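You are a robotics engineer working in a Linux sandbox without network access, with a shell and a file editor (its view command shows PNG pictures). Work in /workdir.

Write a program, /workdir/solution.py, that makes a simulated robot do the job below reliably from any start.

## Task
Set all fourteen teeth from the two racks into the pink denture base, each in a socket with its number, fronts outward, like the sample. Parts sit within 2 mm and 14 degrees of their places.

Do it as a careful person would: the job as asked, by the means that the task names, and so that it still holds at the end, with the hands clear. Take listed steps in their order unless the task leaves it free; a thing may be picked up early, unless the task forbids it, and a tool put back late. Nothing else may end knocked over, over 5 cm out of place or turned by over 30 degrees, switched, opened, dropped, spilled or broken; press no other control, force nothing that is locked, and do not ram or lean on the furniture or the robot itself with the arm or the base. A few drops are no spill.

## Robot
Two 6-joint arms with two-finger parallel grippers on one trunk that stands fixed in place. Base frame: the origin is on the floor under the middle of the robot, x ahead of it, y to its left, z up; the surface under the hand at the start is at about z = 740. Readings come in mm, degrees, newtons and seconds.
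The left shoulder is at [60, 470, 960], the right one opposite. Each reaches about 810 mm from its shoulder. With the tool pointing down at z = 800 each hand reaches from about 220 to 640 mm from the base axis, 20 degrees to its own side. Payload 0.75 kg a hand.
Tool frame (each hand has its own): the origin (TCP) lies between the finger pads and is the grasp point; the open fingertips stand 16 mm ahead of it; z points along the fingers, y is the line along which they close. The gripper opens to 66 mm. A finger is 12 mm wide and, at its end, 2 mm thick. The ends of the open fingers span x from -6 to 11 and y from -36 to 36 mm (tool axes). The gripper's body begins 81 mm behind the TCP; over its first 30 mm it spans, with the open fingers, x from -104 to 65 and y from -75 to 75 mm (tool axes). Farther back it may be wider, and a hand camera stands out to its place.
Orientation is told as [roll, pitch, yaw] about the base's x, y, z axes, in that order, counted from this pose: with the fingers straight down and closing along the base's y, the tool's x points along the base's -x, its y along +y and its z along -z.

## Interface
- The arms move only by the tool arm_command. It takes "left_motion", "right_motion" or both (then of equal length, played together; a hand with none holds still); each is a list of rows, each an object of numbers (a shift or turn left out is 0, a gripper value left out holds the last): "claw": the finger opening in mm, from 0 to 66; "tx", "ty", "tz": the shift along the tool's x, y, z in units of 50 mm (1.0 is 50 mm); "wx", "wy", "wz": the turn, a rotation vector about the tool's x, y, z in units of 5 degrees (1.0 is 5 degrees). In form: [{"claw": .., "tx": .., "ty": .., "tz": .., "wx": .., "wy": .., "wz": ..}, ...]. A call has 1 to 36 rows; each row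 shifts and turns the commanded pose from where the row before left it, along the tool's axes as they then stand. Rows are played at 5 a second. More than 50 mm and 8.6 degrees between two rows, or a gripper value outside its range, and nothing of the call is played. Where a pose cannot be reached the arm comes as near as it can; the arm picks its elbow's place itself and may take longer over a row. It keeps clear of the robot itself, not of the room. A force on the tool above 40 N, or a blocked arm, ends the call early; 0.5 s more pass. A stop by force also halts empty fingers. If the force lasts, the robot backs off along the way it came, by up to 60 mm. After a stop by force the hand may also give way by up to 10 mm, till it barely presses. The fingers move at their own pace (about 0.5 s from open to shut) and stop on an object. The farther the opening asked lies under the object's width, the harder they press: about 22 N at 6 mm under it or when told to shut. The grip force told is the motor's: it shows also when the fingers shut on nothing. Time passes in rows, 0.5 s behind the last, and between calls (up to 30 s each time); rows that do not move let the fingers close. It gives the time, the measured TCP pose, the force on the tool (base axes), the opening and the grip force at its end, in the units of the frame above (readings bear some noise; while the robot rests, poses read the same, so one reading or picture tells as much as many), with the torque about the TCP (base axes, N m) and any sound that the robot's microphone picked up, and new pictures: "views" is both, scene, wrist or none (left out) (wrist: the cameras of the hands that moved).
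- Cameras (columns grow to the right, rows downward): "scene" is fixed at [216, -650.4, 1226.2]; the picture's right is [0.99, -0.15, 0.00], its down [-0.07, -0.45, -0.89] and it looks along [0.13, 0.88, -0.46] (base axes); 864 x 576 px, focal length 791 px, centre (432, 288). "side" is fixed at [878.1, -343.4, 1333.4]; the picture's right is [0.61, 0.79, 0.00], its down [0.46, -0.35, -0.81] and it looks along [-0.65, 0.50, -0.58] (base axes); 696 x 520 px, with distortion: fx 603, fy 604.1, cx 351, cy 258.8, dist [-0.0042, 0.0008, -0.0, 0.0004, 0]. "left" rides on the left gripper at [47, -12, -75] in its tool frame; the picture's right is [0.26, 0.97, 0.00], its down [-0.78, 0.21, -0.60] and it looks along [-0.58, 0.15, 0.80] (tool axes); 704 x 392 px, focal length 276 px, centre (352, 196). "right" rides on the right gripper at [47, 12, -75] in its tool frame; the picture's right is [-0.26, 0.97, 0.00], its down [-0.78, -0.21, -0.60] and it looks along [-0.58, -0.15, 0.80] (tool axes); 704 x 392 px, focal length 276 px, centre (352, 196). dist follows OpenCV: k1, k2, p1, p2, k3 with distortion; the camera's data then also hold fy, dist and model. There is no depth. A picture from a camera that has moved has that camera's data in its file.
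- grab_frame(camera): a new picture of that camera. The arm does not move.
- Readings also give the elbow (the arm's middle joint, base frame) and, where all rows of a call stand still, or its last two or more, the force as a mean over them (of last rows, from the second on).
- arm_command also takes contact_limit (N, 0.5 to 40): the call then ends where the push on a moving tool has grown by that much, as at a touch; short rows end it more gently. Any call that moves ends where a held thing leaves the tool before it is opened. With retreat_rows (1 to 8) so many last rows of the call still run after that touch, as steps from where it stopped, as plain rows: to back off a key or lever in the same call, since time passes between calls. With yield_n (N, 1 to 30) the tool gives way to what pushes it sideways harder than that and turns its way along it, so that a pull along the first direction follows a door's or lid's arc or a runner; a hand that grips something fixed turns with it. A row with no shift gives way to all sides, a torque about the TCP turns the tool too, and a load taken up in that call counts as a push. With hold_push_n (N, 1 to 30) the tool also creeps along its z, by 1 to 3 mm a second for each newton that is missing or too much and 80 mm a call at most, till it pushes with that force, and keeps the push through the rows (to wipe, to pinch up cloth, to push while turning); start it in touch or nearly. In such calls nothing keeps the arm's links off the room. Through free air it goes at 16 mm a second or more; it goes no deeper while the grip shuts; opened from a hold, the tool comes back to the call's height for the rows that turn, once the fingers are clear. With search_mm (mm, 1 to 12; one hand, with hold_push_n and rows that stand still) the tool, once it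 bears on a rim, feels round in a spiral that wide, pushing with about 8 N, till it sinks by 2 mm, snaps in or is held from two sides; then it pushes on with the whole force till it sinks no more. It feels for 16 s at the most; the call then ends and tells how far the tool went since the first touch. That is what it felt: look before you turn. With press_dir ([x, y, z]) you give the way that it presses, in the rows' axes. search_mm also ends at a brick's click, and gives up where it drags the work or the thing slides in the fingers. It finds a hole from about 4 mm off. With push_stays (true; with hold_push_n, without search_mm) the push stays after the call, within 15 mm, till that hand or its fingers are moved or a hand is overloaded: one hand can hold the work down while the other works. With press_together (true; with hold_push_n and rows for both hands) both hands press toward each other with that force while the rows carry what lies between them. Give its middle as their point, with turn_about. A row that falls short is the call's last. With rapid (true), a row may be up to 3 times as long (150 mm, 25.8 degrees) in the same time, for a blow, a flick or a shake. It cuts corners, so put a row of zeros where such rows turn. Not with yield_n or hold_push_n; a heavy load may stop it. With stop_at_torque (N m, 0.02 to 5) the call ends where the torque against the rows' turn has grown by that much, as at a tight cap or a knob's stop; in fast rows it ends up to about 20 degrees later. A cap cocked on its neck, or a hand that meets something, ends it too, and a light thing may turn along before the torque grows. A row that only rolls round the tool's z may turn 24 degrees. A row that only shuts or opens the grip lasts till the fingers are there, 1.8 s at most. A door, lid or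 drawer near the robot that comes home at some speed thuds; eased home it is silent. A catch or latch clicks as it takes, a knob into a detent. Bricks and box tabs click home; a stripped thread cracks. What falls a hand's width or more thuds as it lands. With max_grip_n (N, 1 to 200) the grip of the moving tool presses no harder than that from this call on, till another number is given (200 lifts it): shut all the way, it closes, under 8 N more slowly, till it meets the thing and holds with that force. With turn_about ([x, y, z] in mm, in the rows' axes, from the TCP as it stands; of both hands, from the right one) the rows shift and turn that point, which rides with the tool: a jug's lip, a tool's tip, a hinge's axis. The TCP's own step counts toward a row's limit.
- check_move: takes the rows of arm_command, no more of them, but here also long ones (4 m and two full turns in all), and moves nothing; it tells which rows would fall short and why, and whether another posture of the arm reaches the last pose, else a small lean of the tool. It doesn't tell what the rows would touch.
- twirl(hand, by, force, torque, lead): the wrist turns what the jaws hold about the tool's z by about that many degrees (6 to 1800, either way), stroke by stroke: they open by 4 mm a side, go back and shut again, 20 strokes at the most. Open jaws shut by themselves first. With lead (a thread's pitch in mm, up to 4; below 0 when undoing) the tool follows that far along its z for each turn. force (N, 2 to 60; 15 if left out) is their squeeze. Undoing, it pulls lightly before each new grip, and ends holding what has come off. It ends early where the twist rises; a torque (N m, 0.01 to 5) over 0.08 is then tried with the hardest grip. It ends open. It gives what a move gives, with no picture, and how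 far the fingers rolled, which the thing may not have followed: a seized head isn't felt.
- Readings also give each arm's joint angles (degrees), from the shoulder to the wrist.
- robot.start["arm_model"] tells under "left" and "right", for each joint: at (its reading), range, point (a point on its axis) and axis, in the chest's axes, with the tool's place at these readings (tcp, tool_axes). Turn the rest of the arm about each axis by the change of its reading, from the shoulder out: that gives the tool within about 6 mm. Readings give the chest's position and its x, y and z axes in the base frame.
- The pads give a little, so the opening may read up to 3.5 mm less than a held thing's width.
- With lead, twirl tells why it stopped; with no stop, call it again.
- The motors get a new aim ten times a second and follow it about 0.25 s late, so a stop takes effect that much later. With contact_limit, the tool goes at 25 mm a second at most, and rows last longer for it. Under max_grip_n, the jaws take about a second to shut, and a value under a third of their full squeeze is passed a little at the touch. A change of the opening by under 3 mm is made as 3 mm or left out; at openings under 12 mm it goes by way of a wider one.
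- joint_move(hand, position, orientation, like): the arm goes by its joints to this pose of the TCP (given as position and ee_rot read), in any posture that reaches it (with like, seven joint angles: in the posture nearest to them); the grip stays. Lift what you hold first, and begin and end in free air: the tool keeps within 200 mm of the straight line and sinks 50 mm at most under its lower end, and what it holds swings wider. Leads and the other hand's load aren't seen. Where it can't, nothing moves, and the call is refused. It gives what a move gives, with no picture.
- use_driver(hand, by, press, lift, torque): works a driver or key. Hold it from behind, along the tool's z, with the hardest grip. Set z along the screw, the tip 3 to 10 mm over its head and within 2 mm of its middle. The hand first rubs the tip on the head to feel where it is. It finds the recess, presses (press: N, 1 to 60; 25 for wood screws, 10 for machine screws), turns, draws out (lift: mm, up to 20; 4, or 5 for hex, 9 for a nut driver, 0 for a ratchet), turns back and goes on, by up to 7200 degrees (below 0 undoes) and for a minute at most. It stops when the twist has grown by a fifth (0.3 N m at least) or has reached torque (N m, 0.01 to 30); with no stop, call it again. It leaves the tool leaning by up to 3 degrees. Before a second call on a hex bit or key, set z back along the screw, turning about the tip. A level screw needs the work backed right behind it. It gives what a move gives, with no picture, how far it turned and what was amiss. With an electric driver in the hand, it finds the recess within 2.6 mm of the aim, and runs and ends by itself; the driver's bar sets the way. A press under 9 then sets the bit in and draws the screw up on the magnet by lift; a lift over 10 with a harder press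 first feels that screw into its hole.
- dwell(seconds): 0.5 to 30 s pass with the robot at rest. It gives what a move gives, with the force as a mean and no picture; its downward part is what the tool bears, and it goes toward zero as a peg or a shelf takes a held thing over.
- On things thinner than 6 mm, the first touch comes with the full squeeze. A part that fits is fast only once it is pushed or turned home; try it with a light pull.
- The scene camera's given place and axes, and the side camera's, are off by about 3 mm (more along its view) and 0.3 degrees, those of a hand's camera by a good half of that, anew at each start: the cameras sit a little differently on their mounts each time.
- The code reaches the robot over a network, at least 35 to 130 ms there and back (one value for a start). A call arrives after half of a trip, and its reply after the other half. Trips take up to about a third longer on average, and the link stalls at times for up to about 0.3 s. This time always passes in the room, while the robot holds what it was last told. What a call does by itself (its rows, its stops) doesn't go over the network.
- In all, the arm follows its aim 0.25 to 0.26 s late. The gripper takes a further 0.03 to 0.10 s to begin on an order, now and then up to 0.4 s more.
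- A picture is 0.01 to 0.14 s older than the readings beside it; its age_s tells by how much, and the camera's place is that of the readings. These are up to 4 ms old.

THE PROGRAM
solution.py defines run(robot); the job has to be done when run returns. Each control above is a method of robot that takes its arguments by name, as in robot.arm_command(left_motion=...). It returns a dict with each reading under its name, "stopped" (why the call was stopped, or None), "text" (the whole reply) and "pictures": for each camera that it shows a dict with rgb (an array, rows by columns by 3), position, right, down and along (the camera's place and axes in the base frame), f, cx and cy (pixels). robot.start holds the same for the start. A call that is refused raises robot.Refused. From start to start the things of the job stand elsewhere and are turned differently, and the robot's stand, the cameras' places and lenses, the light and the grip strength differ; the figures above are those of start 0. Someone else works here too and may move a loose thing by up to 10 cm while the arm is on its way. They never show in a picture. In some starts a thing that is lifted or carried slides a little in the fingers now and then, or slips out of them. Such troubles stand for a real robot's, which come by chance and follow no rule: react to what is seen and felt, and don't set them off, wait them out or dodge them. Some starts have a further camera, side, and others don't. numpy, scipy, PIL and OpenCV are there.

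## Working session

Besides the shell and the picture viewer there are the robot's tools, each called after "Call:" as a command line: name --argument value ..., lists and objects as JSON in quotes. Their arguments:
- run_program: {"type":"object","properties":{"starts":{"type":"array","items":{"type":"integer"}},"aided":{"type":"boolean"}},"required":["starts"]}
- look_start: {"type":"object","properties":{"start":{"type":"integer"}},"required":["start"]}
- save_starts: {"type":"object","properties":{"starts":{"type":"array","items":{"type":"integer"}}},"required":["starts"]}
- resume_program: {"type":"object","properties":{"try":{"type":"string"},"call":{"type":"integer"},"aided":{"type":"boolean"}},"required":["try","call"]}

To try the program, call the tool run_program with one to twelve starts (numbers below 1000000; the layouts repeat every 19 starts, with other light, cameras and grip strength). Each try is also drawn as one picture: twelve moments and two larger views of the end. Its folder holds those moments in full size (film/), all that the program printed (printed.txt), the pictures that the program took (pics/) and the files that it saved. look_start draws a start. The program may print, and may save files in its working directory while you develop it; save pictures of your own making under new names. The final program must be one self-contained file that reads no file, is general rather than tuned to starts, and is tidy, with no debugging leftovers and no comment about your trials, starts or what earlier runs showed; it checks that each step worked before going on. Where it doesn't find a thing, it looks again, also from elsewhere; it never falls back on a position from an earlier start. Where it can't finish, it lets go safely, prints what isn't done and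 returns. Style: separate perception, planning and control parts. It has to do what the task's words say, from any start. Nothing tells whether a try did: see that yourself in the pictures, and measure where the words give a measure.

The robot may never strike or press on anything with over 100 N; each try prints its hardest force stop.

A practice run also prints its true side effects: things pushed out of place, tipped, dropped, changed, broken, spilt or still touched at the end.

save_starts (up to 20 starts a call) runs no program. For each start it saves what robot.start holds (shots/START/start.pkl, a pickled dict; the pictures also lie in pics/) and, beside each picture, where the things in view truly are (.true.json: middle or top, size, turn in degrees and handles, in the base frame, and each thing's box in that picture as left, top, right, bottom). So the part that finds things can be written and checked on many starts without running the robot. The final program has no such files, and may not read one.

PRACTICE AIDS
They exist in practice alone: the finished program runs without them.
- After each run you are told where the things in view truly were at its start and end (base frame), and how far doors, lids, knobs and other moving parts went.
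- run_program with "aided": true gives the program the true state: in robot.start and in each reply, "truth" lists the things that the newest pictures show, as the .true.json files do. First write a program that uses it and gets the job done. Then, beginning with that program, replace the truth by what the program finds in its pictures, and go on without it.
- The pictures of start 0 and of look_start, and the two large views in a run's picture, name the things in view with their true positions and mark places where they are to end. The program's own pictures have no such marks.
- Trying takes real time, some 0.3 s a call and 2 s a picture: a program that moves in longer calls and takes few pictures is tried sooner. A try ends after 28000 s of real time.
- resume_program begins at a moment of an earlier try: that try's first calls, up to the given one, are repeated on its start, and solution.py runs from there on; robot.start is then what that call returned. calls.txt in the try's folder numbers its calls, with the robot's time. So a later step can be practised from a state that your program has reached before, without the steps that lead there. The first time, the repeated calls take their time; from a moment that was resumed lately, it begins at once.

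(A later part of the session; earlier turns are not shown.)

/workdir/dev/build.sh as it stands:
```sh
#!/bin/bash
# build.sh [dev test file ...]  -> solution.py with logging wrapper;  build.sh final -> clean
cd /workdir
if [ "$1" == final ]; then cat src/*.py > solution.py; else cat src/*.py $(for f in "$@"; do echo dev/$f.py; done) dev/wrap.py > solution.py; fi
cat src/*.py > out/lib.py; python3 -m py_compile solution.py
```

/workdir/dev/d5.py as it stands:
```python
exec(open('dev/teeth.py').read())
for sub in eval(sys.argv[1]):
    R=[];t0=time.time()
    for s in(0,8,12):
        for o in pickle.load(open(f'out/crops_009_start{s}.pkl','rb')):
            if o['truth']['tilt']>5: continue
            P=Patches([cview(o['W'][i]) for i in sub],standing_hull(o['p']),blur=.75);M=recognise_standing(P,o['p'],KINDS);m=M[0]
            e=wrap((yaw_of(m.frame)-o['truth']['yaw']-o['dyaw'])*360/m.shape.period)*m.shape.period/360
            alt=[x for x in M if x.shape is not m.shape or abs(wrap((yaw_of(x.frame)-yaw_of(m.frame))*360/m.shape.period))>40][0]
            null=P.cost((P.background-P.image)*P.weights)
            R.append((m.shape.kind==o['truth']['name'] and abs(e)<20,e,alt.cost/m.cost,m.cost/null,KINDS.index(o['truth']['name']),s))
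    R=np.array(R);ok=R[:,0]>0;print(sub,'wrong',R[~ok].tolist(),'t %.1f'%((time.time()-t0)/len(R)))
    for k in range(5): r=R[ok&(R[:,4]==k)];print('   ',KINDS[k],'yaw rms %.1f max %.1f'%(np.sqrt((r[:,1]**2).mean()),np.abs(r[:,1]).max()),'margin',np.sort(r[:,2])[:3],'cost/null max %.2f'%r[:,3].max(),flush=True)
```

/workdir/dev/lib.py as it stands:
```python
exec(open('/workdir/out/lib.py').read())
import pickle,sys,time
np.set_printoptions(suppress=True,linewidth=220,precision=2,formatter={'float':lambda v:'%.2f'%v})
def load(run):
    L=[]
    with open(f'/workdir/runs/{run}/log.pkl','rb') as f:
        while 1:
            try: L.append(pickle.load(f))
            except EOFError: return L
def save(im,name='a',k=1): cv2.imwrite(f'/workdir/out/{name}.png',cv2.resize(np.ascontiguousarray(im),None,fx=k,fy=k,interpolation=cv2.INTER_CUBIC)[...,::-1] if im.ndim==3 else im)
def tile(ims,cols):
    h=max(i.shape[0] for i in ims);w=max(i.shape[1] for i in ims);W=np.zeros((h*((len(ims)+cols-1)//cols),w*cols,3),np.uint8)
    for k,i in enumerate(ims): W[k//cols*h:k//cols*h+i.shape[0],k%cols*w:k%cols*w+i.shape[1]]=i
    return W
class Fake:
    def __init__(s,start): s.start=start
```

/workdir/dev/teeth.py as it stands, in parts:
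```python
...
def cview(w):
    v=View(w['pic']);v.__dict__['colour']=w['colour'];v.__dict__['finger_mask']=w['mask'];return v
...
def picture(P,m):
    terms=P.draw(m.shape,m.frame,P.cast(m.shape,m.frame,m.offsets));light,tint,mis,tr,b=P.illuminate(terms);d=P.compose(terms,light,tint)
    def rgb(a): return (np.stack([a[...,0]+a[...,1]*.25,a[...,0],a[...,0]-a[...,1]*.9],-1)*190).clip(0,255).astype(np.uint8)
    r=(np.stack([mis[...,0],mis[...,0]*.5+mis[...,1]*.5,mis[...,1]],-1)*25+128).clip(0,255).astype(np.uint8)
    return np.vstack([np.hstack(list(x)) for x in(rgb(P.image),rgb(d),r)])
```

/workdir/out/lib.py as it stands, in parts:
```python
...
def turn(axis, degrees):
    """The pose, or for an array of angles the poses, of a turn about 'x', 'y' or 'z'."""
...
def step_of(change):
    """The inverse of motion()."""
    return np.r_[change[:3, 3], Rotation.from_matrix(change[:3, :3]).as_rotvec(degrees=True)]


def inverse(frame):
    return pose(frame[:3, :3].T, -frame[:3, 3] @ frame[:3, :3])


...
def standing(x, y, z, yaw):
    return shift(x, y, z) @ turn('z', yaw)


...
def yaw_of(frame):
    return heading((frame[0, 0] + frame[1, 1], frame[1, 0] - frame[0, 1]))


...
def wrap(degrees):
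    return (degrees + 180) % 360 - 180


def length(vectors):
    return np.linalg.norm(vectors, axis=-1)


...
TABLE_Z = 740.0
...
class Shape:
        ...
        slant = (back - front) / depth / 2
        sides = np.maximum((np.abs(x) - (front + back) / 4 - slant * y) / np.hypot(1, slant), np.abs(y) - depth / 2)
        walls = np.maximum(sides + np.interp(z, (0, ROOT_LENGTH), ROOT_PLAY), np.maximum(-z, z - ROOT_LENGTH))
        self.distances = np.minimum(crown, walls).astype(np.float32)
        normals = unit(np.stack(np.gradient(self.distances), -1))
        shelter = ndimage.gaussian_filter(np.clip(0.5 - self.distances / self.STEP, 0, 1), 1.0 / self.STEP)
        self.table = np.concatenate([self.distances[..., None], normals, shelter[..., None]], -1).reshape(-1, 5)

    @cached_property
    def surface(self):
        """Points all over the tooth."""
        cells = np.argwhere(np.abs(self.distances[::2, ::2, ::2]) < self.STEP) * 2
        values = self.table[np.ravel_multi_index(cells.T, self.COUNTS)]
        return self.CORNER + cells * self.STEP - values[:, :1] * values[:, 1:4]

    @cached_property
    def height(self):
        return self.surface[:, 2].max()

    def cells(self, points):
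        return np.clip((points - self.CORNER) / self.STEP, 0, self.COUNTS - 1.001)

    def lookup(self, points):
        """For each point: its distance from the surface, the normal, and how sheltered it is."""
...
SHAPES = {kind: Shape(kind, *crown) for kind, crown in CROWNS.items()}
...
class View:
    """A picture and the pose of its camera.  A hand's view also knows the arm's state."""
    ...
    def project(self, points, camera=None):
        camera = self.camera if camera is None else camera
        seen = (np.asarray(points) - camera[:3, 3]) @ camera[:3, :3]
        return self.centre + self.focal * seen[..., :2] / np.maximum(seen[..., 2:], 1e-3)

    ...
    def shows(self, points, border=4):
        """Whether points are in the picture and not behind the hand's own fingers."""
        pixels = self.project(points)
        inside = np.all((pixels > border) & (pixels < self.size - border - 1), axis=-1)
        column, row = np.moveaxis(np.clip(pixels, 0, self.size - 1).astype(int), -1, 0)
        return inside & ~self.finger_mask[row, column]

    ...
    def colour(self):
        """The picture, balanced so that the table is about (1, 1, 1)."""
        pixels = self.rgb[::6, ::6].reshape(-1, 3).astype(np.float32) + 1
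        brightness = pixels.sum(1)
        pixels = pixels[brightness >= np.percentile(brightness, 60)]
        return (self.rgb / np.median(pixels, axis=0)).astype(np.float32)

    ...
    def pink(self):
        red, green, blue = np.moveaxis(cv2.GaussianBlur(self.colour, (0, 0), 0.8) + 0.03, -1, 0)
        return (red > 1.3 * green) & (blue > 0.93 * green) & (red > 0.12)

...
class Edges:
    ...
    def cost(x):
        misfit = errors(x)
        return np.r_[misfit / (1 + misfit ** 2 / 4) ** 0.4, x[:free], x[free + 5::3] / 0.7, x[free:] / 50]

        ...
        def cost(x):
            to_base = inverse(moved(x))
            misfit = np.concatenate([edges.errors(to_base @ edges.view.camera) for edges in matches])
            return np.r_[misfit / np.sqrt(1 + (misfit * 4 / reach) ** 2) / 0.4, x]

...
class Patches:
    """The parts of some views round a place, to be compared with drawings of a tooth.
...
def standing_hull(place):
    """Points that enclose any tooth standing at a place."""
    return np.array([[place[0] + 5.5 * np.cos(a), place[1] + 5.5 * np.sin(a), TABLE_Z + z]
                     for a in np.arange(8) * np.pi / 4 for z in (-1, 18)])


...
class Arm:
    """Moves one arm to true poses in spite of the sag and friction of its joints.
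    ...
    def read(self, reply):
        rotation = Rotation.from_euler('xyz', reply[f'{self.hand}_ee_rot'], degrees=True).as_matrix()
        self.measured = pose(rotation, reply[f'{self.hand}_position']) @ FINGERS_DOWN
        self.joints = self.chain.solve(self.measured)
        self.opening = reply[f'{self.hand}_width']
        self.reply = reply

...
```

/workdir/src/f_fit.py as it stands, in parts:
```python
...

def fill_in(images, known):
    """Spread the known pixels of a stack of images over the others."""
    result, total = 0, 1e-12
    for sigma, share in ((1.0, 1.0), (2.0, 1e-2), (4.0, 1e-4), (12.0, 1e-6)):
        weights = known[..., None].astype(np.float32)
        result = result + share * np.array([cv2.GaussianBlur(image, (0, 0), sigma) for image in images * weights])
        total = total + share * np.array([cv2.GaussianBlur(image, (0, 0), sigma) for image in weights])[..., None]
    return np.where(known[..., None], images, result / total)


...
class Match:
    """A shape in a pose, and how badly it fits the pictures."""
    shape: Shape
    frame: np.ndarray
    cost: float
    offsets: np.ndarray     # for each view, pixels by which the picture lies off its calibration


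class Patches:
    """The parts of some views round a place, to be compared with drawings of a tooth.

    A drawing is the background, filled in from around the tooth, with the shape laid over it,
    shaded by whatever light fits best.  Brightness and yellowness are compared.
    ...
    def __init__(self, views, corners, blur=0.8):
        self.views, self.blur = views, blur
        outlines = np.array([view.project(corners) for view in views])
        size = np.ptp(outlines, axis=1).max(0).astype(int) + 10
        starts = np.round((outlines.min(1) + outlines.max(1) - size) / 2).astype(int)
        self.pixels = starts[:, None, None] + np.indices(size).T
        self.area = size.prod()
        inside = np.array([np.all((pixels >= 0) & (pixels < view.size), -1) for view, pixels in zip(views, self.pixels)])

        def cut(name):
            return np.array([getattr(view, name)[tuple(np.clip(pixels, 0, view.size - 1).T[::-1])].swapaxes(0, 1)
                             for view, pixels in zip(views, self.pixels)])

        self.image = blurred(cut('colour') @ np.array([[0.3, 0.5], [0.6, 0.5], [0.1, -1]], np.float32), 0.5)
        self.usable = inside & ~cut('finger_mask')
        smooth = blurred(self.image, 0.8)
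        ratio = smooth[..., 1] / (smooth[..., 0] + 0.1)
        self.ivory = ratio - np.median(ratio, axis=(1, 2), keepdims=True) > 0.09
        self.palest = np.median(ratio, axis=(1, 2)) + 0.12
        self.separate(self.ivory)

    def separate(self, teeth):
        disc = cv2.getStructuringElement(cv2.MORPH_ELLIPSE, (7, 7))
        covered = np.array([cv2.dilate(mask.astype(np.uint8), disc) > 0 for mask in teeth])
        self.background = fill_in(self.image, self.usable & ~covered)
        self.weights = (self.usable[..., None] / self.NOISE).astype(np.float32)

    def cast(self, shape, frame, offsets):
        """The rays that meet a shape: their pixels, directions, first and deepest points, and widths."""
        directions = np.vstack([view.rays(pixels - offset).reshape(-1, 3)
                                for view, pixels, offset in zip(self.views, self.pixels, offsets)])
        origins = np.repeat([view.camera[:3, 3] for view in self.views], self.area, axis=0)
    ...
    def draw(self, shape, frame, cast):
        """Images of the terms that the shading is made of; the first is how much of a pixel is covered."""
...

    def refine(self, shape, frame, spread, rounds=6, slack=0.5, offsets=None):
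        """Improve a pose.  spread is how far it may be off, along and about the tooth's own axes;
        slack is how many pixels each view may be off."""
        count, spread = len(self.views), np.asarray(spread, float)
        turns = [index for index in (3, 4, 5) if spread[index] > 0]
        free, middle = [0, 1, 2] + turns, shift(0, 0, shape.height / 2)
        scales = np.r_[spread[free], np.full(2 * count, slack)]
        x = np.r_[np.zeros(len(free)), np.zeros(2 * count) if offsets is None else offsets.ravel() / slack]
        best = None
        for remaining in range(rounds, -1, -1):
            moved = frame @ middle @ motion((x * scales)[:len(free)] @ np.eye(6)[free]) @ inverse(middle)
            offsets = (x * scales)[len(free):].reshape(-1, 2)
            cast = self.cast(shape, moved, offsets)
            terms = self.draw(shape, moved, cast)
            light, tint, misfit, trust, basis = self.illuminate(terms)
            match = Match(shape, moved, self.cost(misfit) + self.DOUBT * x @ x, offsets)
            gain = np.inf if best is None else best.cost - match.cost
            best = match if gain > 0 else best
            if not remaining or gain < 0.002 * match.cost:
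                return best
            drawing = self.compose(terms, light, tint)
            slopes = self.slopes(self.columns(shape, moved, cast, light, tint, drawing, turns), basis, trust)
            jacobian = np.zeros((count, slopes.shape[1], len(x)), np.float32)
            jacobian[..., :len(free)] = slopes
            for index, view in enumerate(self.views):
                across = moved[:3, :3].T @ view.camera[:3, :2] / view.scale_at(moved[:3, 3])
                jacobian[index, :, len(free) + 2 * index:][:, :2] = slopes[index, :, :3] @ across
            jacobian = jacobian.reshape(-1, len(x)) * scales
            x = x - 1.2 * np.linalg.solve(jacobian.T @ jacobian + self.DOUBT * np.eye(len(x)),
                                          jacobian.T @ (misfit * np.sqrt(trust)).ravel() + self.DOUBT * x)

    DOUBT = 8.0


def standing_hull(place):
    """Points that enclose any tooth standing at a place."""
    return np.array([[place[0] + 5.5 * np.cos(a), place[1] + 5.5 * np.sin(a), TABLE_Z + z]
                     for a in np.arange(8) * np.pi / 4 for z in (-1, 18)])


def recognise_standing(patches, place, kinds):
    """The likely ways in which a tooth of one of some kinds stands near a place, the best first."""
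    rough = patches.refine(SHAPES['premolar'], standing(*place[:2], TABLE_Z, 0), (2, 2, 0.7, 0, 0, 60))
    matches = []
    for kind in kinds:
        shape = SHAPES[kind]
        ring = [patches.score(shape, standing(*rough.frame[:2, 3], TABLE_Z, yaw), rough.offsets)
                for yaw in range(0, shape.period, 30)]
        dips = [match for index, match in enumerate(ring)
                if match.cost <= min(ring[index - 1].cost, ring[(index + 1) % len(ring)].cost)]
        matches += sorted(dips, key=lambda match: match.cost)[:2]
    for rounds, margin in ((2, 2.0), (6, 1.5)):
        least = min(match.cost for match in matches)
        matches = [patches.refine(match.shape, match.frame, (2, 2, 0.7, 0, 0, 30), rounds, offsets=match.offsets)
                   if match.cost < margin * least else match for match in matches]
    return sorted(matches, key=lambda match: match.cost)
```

```bash
cd /workdir; python3 - <<'E'
s=open('src/f_fit.py').read()
a=s.index("    matches = []\n    for kind in kinds:")
s=s[:a]+'''    starts = [Match(SHAPES[kind], standing(*rough.frame[:2, 3], TABLE_Z, yaw), 0, None)
              for kind in kinds for yaw in range(0, SHAPES[kind].period, 30)]
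    return patches.contest(starts, (2, 2, 0.7, 0, 0, 30))
'''
s=s.replace("    DOUBT = 8.0\n",'''    DOUBT = 8.0

    def contest(self, matches, spread):
        """Refine rival matches, dropping the poor and the duplicate ones; the best comes first."""
        for rounds, survivors in ((1, 20), (2, 10), (4, 6), (6, 6)):
            ranked = sorted((self.refine(match.shape, match.frame, spread, rounds, offsets=match.offsets)
                             for match in matches), key=lambda match: match.cost)
            matches = []
            for match in ranked:
                if len(matches) < survivors and not any(match.resembles(other, 12) for other in matches):
                    matches.append(match)
        return matches
''')
s=s.replace('''picture lies off its calibration
''','''picture lies off its calibration

    def resembles(self, other, degrees):
        change = inverse(self.frame) @ other.frame
        return other.shape is self.shape and length(change[:3, 3]) < 4 and any(
            length(step_of(change @ turn('z', yaw))[3:]) < degrees for yaw in range(0, 360, self.shape.period))
''')
s=s.replace('''            best = match if gain > 0 else best
            if not remaining or gain < 0.002 * match.cost:
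                return best
''','''            best = match if gain > 0 else best
            if not remaining or abs(gain) < 0.001 * match.cost:
                return best
''')
open('src/f_fit.py','w').write(s)
s=open('dev/d5.py').read()
s=s.replace("alt=[x for x in M if x.shape is not m.shape or abs(wrap((yaw_of(x.frame)-yaw_of(m.frame))*360/m.shape.period))>40][0]","alt=([x for x in M if not x.resembles(m,35)]+M[-1:])[0]")
open('dev/d5.py','w').write(s)
E
dev/build.sh t1; export OMP_NUM_THREADS=1 OPENBLAS_NUM_THREADS=1; python3 dev/d5.py "[(0,1),(0,2),(0,1,2)]" > out/f1.txt 2>&1 & python3 dev/d5.py "[(4,5),(0,4),(0,4,5)]" > out/f2.txt 2>&1; wait; cat out/f1.txt out/f2.txt
```

```text
(0, 1) wrong [[0.0, -112.55646889807169, 1.0204181343358902, 0.1808937151467841, 3.0, 12.0], [0.0, -2.61449108779334, 1.1985599827476143, 0.27400743752990075, 0.0, 12.0]] t 2.2
    central incisor yaw rms 1.4 max 2.0 margin [1.78 2.13 2.32] cost/null max 0.13
    lateral incisor yaw rms 1.7 max 3.1 margin [1.71 1.87 2.05] cost/null max 0.12
    canine yaw rms 6.3 max 13.7 margin [1.42 1.57 1.63] cost/null max 0.13
    premolar yaw rms 2.3 max 3.2 margin [1.35 1.37 1.39] cost/null max 0.29
    molar yaw rms 2.1 max 5.8 margin [1.00 1.30 1.43] cost/null max 0.30
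(0, 2) wrong [[0.0, -145.02910357645996, 1.0639807390228044, 0.2902148248497534, 4.0, 12.0]] t 2.2
    central incisor yaw rms 2.8 max 5.0 margin [1.12 1.50 1.68] cost/null max 0.14
    lateral incisor yaw rms 7.7 max 18.5 margin [2.07 2.15 2.15] cost/null max 0.11
    canine yaw rms 4.0 max 6.6 margin [1.47 1.54 1.65] cost/null max 0.11
    premolar yaw rms 2.4 max 5.5 margin [1.04 1.35 1.38] cost/null max 0.25
    molar yaw rms 1.3 max 2.9 margin [1.02 1.26 1.26] cost/null max 0.28
(0, 1, 2) wrong [[0.0, -75.35304825129109, 1.0672619417750484, 0.3003234788374128, 4.0, 12.0]] t 3.2
    central incisor yaw rms 2.3 max 4.5 margin [1.12 1.75 1.92] cost/null max 0.19
    lateral incisor yaw rms 3.0 max 6.6 margin [1.92 2.12 2.35] cost/null max 0.14
    canine yaw rms 5.0 max 11.2 margin [1.41 1.55 1.59] cost/null max 0.11
    premolar yaw rms 2.0 max 3.8 margin [1.04 1.49 1.49] cost/null max 0.25
    molar yaw rms 1.4 max 4.1 margin [1.35 1.40 1.41] cost/null max 0.22
(4, 5) wrong [] t 2.7
    central incisor yaw rms 2.4 max 3.6 margin [1.25 1.34 1.79] cost/null max 0.14
    lateral incisor yaw rms 1.2 max 1.9 margin [1.83 1.98 2.04] cost/null max 0.10
    canine yaw rms 1.9 max 3.6 margin [1.51 1.52 1.71] cost/null max 0.13
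    premolar yaw rms 2.5 max 4.7 margin [1.48 1.58 1.87] cost/null max 0.14
    molar yaw rms 1.9 max 3.9 margin [1.11 1.38 1.44] cost/null max 0.28
(0, 4) wrong [[0.0, 12.601103318953307, 1.0862745404200862, 0.2118445764600327, 0.0, 12.0], [0.0, 10.647508695375137, 1.1401370636205965, 0.22842388037644826, 2.0, 12.0]] t 2.6
    central incisor yaw rms 1.8 max 2.7 margin [1.72 1.90 1.98] cost/null max 0.09
    lateral incisor yaw rms 2.0 max 3.2 margin [2.20 2.21 2.58] cost/null max 0.08
    canine yaw rms 2.2 max 3.2 margin [1.46 1.48 1.48] cost/null max 0.12
    premolar yaw rms 2.5 max 4.3 margin [1.54 1.56 1.83] cost/null max 0.22
    molar yaw rms 2.1 max 4.0 margin [1.16 1.18 1.20] cost/null max 0.24
(0, 4, 5) wrong [] t 4.2
    central incisor yaw rms 2.2 max 3.1 margin [1.22 1.65 1.77] cost/null max 0.15
    lateral incisor yaw rms 1.2 max 1.8 margin [2.12 2.14 2.38] cost/null max 0.10
    canine yaw rms 1.7 max 2.7 margin [1.46 1.75 1.91] cost/null max 0.12
    premolar yaw rms 2.8 max 5.3 margin [1.47 1.81 1.86] cost/null max 0.15
    molar yaw rms 1.8 max 3.7 margin [1.07 1.28 1.33] cost/null max 0.29
```

```bash
cd /workdir; cat > dev/d6.py <<'E'
exec(open('dev/teeth.py').read())
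ims=[]
for o in pickle.load(open(f'out/crops_009_start12.pkl','rb')):
    if o['truth']['tilt']>5: continue
    P=Patches([cview(w) for w in o['W']],standing_hull(o['p']),blur=.75);m=P.refine(SHAPES[o['truth']['name']],standing(*o['p'][:2],740,o['truth']['yaw']),(2,2,.7,0,0,5),10)
    null=P.cost((P.background-P.image)*P.weights);print(o['truth']['name'],m.cost/null,np.abs(m.offsets).max(),P.palest)
    if m.cost/null>.17: ims.append(np.vstack([picture(P,m),np.hstack(list(P.ivory))[...,None].repeat(3,2).astype(np.uint8)*255]))
t=tile(ims[:6],3);save(t,k=1900/t.shape[1])
E
python3 dev/d6.py
```

```text
lateral incisor 0.11773441790229432 1.7394903430092998 [0.07 0.12 0.12 0.14 0.12 0.10]
premolar 0.11689286328855171 1.8282160947756396 [0.15 0.13 0.14 0.18 0.13 0.10]
molar 0.16008044000727237 1.483157814055543 [0.17 0.12 0.16 0.19 0.13 0.11]
molar 0.18024657171240624 1.6501985885972794 [0.16 0.11 0.16 0.14 0.14 0.16 0.12]
central incisor 0.1204386895194542 1.2262132265439476 [0.19 0.12 0.15 0.16 0.14 0.17 0.12]
canine 0.15420220133510995 0.40991820416541463 [0.19 0.12 0.13 0.13 0.17 0.09 0.15]
premolar 0.17897889859104593 1.2203766816125985 [0.13 0.17 0.13 0.09 0.15 0.13 0.08]
lateral incisor 0.09230970627719706 0.7596094213383603 [0.12 0.12 0.12 0.16 0.14 0.10 0.13]
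canine 0.11700966933614815 0.9158593009442004 [0.12 0.11 0.11 0.12 0.09 0.18]
premolar 0.14181866546692934 1.2023525097913925 [0.11 0.11 0.12 0.11 0.13 0.12]
premolar 0.16178232376720672 0.6588469468034768 [0.13 0.13 0.11 0.12 0.10 0.11 0.13]
molar 0.14262308137477656 1.0285697607509987 [0.18 0.12 0.14 0.13 0.12 0.18]
molar 0.14874026565525894 0.7651902386665392 [0.13 0.11 0.14 0.14 0.16 0.11 0.16]
```

View /workdir/out/a.png

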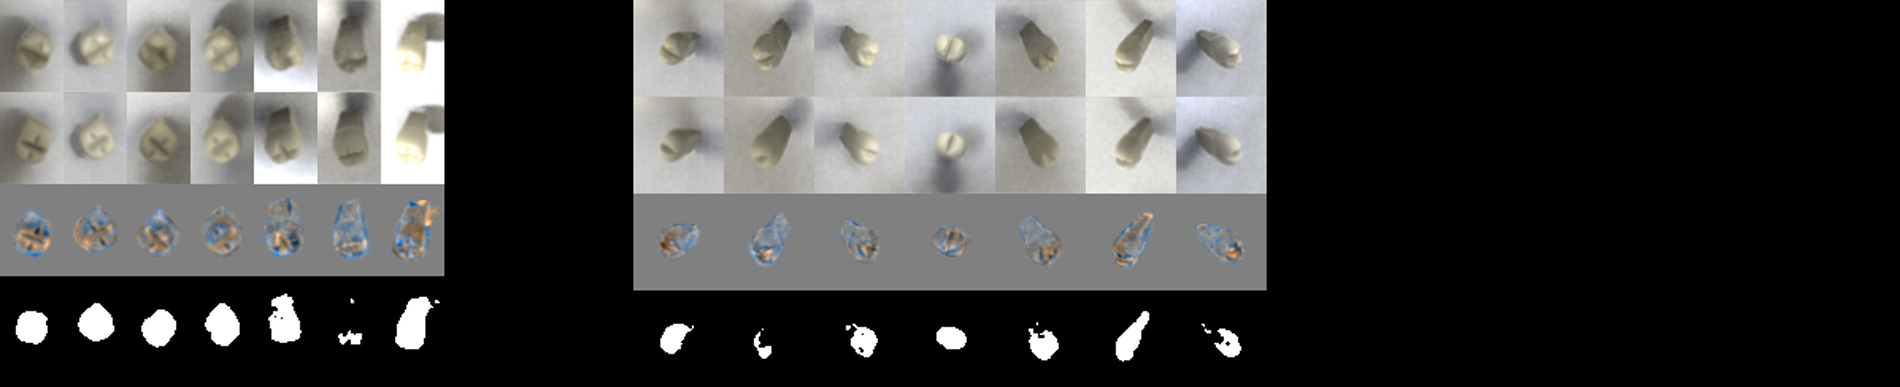

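```bash
cd /workdir; python3 - <<'E'
s=open('src/f_fit.py').read()
a=s.index("        self.ivory = ratio");b=s.index("        self.background = fill_in")
s=s[:a]+'''        excess = ratio - np.median(ratio, axis=(1, 2), keepdims=True)
        self.ivory = excess > np.clip(0.45 * np.percentile(excess, 96, axis=(1, 2), keepdims=True), 0.04, 0.1)
        self.palest = np.median(ratio, axis=(1, 2)) + 0.08
        self.separate([])

    def separate(self, matches):
        """Fill in the background behind all that is ivory or that some matches cover."""
        teeth = self.ivory
        for match in matches:
            teeth = teeth | (self.draw(match.shape, match.frame, self.cast(match.shape, match.frame, match.offsets))[..., 0] > 0.5)
        disc = cv2.getStructuringElement(cv2.MORPH_ELLIPSE, (7, 7))
        covered = np.array([cv2.dilate(mask.astype(np.uint8), disc) > 0 for mask in teeth])
'''+s[b:]
s=s.replace("slack=0.5","slack=0.8")
s=s.replace("""                    matches.append(match)
        return matches""","""                    matches.append(match)
            self.separate(matches[:2])
        return matches""")
s=s.replace("    starts = [Match(SHAPES[kind]","    patches.separate([rough])\n    starts = [Match(SHAPES[kind]")
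open('src/f_fit.py','w').write(s)
E
dev/build.sh t1; export OMP_NUM_THREADS=1 OPENBLAS_NUM_THREADS=1; python3 dev/d5.py "[(0,1),(0,2),(0,1,2)]" > out/f1.txt 2>&1 & python3 dev/d5.py "[(4,5),(0,4),(0,4,5)]" > out/f2.txt 2>&1; wait; cat out/f1.txt out/f2.txt
```

```text
(0, 1) wrong [[0.0, 3.3583648941945796, 1.070088653743119, 0.3954619615767157, 1.0, 12.0]] t 3.0
    central incisor yaw rms 1.7 max 2.6 margin [1.05 1.57 1.66] cost/null max 0.36
    lateral incisor yaw rms 1.8 max 3.1 margin [1.96 2.07 2.29] cost/null max 0.09
    canine yaw rms 4.9 max 10.4 margin [1.53 1.59 1.92] cost/null max 0.12
    premolar yaw rms 1.9 max 3.8 margin [1.21 1.23 1.25] cost/null max 0.18
    molar yaw rms 1.2 max 2.1 margin [1.25 1.32 1.45] cost/null max 0.20
(0, 2) wrong [] t 3.1
    central incisor yaw rms 1.9 max 3.3 margin [1.41 1.45 1.68] cost/null max 0.14
    lateral incisor yaw rms 2.4 max 3.8 margin [1.01 1.93 1.93] cost/null max 0.38
    canine yaw rms 2.8 max 4.2 margin [1.46 1.62 1.75] cost/null max 0.12
    premolar yaw rms 3.0 max 7.0 margin [1.34 1.38 1.46] cost/null max 0.18
    molar yaw rms 1.3 max 3.4 margin [1.17 1.22 1.26] cost/null max 0.22
(0, 1, 2) wrong [] t 4.1
    central incisor yaw rms 1.9 max 3.0 margin [1.15 1.50 1.56] cost/null max 0.27
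    lateral incisor yaw rms 2.1 max 3.2 margin [1.00 1.89 1.95] cost/null max 0.37
    canine yaw rms 3.4 max 7.7 margin [1.63 1.68 1.70] cost/null max 0.12
    premolar yaw rms 1.9 max 4.8 margin [1.26 1.44 1.51] cost/null max 0.18
    molar yaw rms 1.0 max 2.2 margin [1.27 1.35 1.40] cost/null max 0.19
(4, 5) wrong [] t 3.8
    central incisor yaw rms 2.9 max 4.7 margin [1.31 1.50 1.71] cost/null max 0.12
    lateral incisor yaw rms 3.4 max 7.7 margin [1.55 1.70 1.93] cost/null max 0.15
    canine yaw rms 1.7 max 2.8 margin [1.35 1.47 1.48] cost/null max 0.20
    premolar yaw rms 2.7 max 6.0 margin [1.26 1.34 1.85] cost/null max 0.16
    molar yaw rms 1.3 max 2.7 margin [1.37 1.41 1.42] cost/null max 0.13
(0, 4) wrong [] t 3.5
    central incisor yaw rms 1.8 max 2.3 margin [1.42 1.46 1.70] cost/null max 0.16
    lateral incisor yaw rms 3.6 max 8.0 margin [1.00 1.88 2.15] cost/null max 0.47
    canine yaw rms 3.8 max 7.3 margin [1.36 1.40 1.54] cost/null max 0.11
    premolar yaw rms 2.5 max 5.6 margin [1.61 1.77 1.79] cost/null max 0.14
    molar yaw rms 1.4 max 2.7 margin [1.27 1.30 1.31] cost/null max 0.15
(0, 4, 5) wrong [] t 4.9
    central incisor yaw rms 1.8 max 3.0 margin [1.38 1.55 1.68] cost/null max 0.13
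    lateral incisor yaw rms 1.8 max 2.7 margin [1.15 1.91 2.09] cost/null max 0.38
    canine yaw rms 1.5 max 3.2 margin [1.37 1.41 1.73] cost/null max 0.19
    premolar yaw rms 2.5 max 5.7 margin [1.42 1.43 1.87] cost/null max 0.15
    molar yaw rms 1.3 max 2.9 margin [1.29 1.30 1.40] cost/null max 0.14
```

```bash
cd /workdir; python3 - <<'E'
s=open('src/f_fit.py').read()
a=s.index("        self.separate([])");b=s.index("        self.background = fill_in")
s=s[:a]+'''        self.separate(self.ivory)

    def outline(self, matches):
        """What some matches cover, with the ivory that adjoins it."""
        covered = np.any([self.draw(match.shape, match.frame, self.cast(match.shape, match.frame, match.offsets))[..., 0] > 0.5
                          for match in matches], axis=0)
        return covered | (self.ivory & widened(covered, 2))

    def separate(self, teeth):
        """Fill in the background behind a mask."""
        covered = widened(teeth, 3)
'''+s[b:]
s=s.replace("self.separate(matches[:2])","self.separate(self.outline(matches[:2]))").replace("patches.separate([rough])","patches.separate(patches.outline([rough]))")
s=s.replace("def fill_in(",'''def widened(masks, radius):
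    disc = cv2.getStructuringElement(cv2.MORPH_ELLIPSE, (2 * radius + 1, 2 * radius + 1))
    return np.array([cv2.dilate(mask.astype(np.uint8), disc) > 0 for mask in masks])


def fill_in(''')
open('src/f_fit.py','w').write(s)
E
dev/build.sh t1; export OMP_NUM_THREADS=1 OPENBLAS_NUM_THREADS=1; python3 dev/d5.py "[(0,1),(0,2),(0,1,2)]" > out/f1.txt 2>&1 & python3 dev/d5.py "[(4,5),(0,4),(0,4,5)]" > out/f2.txt 2>&1; wait; cat out/f1.txt out/f2.txt
```

```text
(0, 1) wrong [] t 2.7
    central incisor yaw rms 1.4 max 2.2 margin [1.11 1.66 1.67] cost/null max 0.19
    lateral incisor yaw rms 1.6 max 3.1 margin [1.09 1.96 2.07] cost/null max 0.10
    canine yaw rms 2.5 max 4.5 margin [1.21 1.58 1.92] cost/null max 0.12
    premolar yaw rms 1.8 max 3.1 margin [1.21 1.22 1.25] cost/null max 0.18
    molar yaw rms 1.5 max 3.2 margin [1.25 1.33 1.46] cost/null max 0.20
(0, 2) wrong [] t 2.8
    central incisor yaw rms 1.9 max 3.3 margin [1.41 1.46 1.64] cost/null max 0.14
    lateral incisor yaw rms 3.7 max 7.0 margin [1.34 1.93 1.93] cost/null max 0.13
    canine yaw rms 2.6 max 4.5 margin [1.46 1.61 1.76] cost/null max 0.11
    premolar yaw rms 3.0 max 7.1 margin [1.33 1.38 1.46] cost/null max 0.18
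    molar yaw rms 1.3 max 3.3 margin [1.17 1.22 1.26] cost/null max 0.22
(0, 1, 2) wrong [] t 3.5
    central incisor yaw rms 2.0 max 3.0 margin [1.32 1.56 1.57] cost/null max 0.16
    lateral incisor yaw rms 3.2 max 6.2 margin [1.31 1.89 1.95] cost/null max 0.13
    canine yaw rms 3.6 max 7.7 margin [1.63 1.67 1.71] cost/null max 0.12
    premolar yaw rms 1.9 max 4.8 margin [1.26 1.44 1.51] cost/null max 0.18
    molar yaw rms 0.9 max 2.2 margin [1.29 1.35 1.41] cost/null max 0.19
(4, 5) wrong [] t 3.5
    central incisor yaw rms 3.0 max 4.8 margin [1.29 1.50 1.69] cost/null max 0.11
    lateral incisor yaw rms 3.5 max 7.7 margin [1.70 1.73 1.93] cost/null max 0.11
    canine yaw rms 2.0 max 3.6 margin [1.46 1.56 1.60] cost/null max 0.12
    premolar yaw rms 2.7 max 5.8 margin [1.30 1.31 1.85] cost/null max 0.15
    molar yaw rms 1.4 max 2.8 margin [1.34 1.45 1.45] cost/null max 0.13
(0, 4) wrong [] t 3.1
    central incisor yaw rms 1.9 max 2.8 margin [1.46 1.46 1.70] cost/null max 0.15
    lateral incisor yaw rms 1.5 max 2.0 margin [1.60 1.88 2.15] cost/null max 0.09
    canine yaw rms 3.2 max 5.8 margin [1.37 1.54 1.56] cost/null max 0.10
    premolar yaw rms 2.5 max 5.4 margin [1.73 1.78 1.79] cost/null max 0.14
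    molar yaw rms 1.6 max 2.9 margin [1.28 1.31 1.31] cost/null max 0.15
(0, 4, 5) wrong [] t 4.3
    central incisor yaw rms 1.9 max 2.7 margin [1.43 1.50 1.60] cost/null max 0.12
    lateral incisor yaw rms 1.4 max 2.7 margin [1.78 1.91 2.09] cost/null max 0.12
    canine yaw rms 2.5 max 5.5 margin [1.47 1.63 1.70] cost/null max 0.12
    premolar yaw rms 2.3 max 4.9 margin [1.43 1.51 1.87] cost/null max 0.15
    molar yaw rms 1.4 max 2.9 margin [1.29 1.31 1.40] cost/null max 0.14
```

```bash
cd /workdir; cat > dev/d7.py <<'E'
exec(open('dev/lib.py').read())
ims=[]
for run in('009_start0','009_start12'):
    L=load(run);P=[(i,h,p) for i,d in enumerate(L[:60]) for h,p in d['pictures'].items() if h in('left','right')]
    Q=[p for i,h,p in P if View(p).pink.sum()>6000];print(len(Q));ims+=[(View(p).colour*200).clip(0,255).astype(np.uint8) for p in(Q[1],Q[3])]
save(tile(ims,2),k=1.35)
E
python3 dev/d7.py
```

```text
10
17
```

View /workdir/out/a.png

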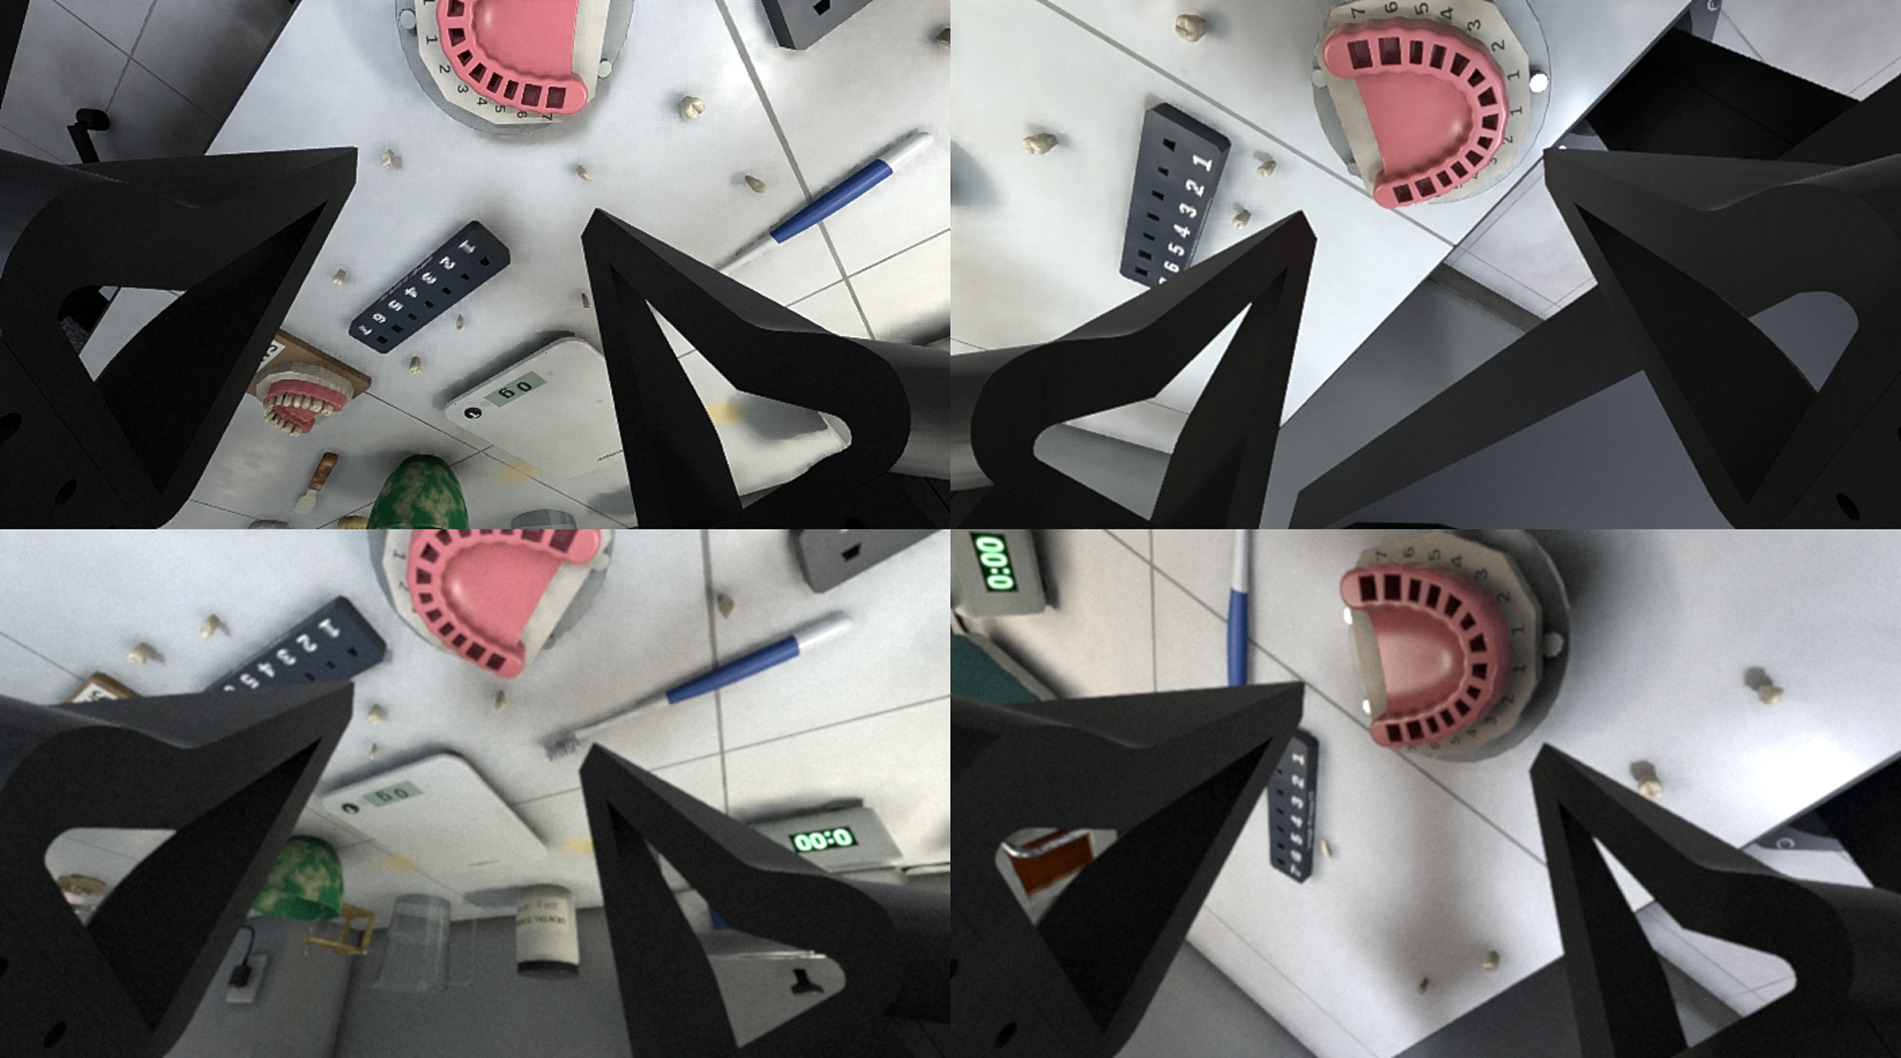

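```bash
cd /workdir; cat > src/g_relief.py <<'E'
# ======================================================================================
# Perception: how high things stand on the table
# ======================================================================================

class Relief:
    """The heights of the things on the table, found where several views agree on an edge."""

    CORNER = np.array([140.0, -520.0])
    CELL = 1.5
    COUNTS = (470, 694)

    def __init__(self, views):
        cells = np.indices(self.COUNTS).transpose(1, 2, 0) * self.CELL + self.CORNER
        levels = np.r_[0:24:3, 24:60:4, 60:130:6]
        agreement = np.array([self.agreement(views, TABLE_Z + level) for level in levels])
        found = (agreement.max(0) > 0.55) & (agreement.max(0) > agreement[:2].max(0) + 0.25)
        found = ndimage.binary_opening(found, np.ones((3, 3)))
        self.places = cells
        self.heights = ndimage.median_filter(np.where(found, levels[agreement.argmax(0)], 0), 5) + TABLE_Z

    def agreement(self, views, z):
        """How alike the views look in each cell when they are laid on a level plane."""
        def local(image):
            return cv2.blur(image, (7, 7))

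        total, squares, count = 0, 0, 0
        for view in views:
            plane = np.array([[0, self.CELL, self.CORNER[0]], [self.CELL, 0, self.CORNER[1]], [0, 0, z]])
            plane[:, 2] -= view.camera[:3, 3]
            lens = np.array([[view.focal, 0, view.centre[0]], [0, view.focal, view.centre[1]], [0, 0, 1]])
            warp = lens @ view.camera[:3, :3].T @ plane
            image = cv2.warpPerspective(view.texture, warp, self.COUNTS[::-1], flags=cv2.INTER_LINEAR | cv2.WARP_INVERSE_MAP)
            depth = warp[2, 0] * np.arange(self.COUNTS[1]) + (warp[2, 1] * np.arange(self.COUNTS[0]) + warp[2, 2])[:, None]
            seen = (local(image[..., 1]) > 0.99) & (depth > 30) & (depth < 380)
            detail = image[..., 0] - cv2.GaussianBlur(image[..., 0], (0, 0), 2)
            detail = seen * detail / np.sqrt(local(detail ** 2) + 0.015 ** 2)
            total, squares, count = total + detail, squares + detail ** 2, count + seen
        return local(total ** 2 - squares) / np.maximum(count * (count - 1), 8)


E
python3 - <<'E'
s=open('src/c_view.py').read()
s=s.replace('''    @cached_property
    def redness''','''    @cached_property
    def texture(self):
        """Two channels: the log of the brightness, and 1 where the hand does not hide the room."""
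        grey = np.log(cv2.GaussianBlur(self.colour.mean(2), (0, 0), 0.7) + 0.15)
        return np.dstack([grey, cv2.erode((~self.finger_mask).astype(np.float32), np.ones((9, 9)))])

    @cached_property
    def redness''')
open('src/c_view.py','w').write(s)
E
cat > dev/d8.py <<'E'
exec(open('dev/lib.py').read())
def survey_views(run,n=None):
    L=load(run);d=pickle.load(open(f'runs/{run}/d.pkl','rb'));r=Fake(L[0]);A={h:Arm(r,h) for h in('left','right')};V=[]
    for h in A: A[h].calibration.values,A[h].calibration.nominal_mount=d['cal'][h]
    for e in L[1:n or d['D'][0]['n']]:
        for h,p in e['pictures'].items(): A[h].read(e);V.append(View(p,A[h].calibration,A[h].joints,A[h].opening))
    return V
ims=[]
for run in sys.argv[1:]:
    V=survey_views(run);t0=time.time();R=Relief(V);print(len(V),time.time()-t0)
    G=np.dstack([R.places,np.full(R.COUNTS,740.)]);best=np.full(R.COUNTS,1e9);o=np.zeros(R.COUNTS+(3,))
    for v in V:
        d=length(G-v.camera[:3,3]);ok=v.shows(G)&(d<best)&((G-v.camera[:3,3])@v.camera[:3,2]>10);px=v.project(G).astype(np.float32);o[ok]=cv2.remap(v.colour,px[...,0],px[...,1],1)[ok];best[ok]=d[ok]
    h=cv2.applyColorMap(((R.heights-740)*3).clip(0,255).astype(np.uint8),cv2.COLORMAP_JET)[...,::-1];o=(o*190).clip(0,255).astype(np.uint8)
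    ims+=[o[::-1,::-1],np.where(R.heights[...,None]>740,h,o//2)[::-1,::-1]]
save(tile(ims,2),k=1.3)
E
dev/build.sh t1; python3 dev/d8.py 009_start0 009_start8 009_start12
```

```text
23 6.144737005233765
30 7.475300073623657
30 7.120619773864746
```

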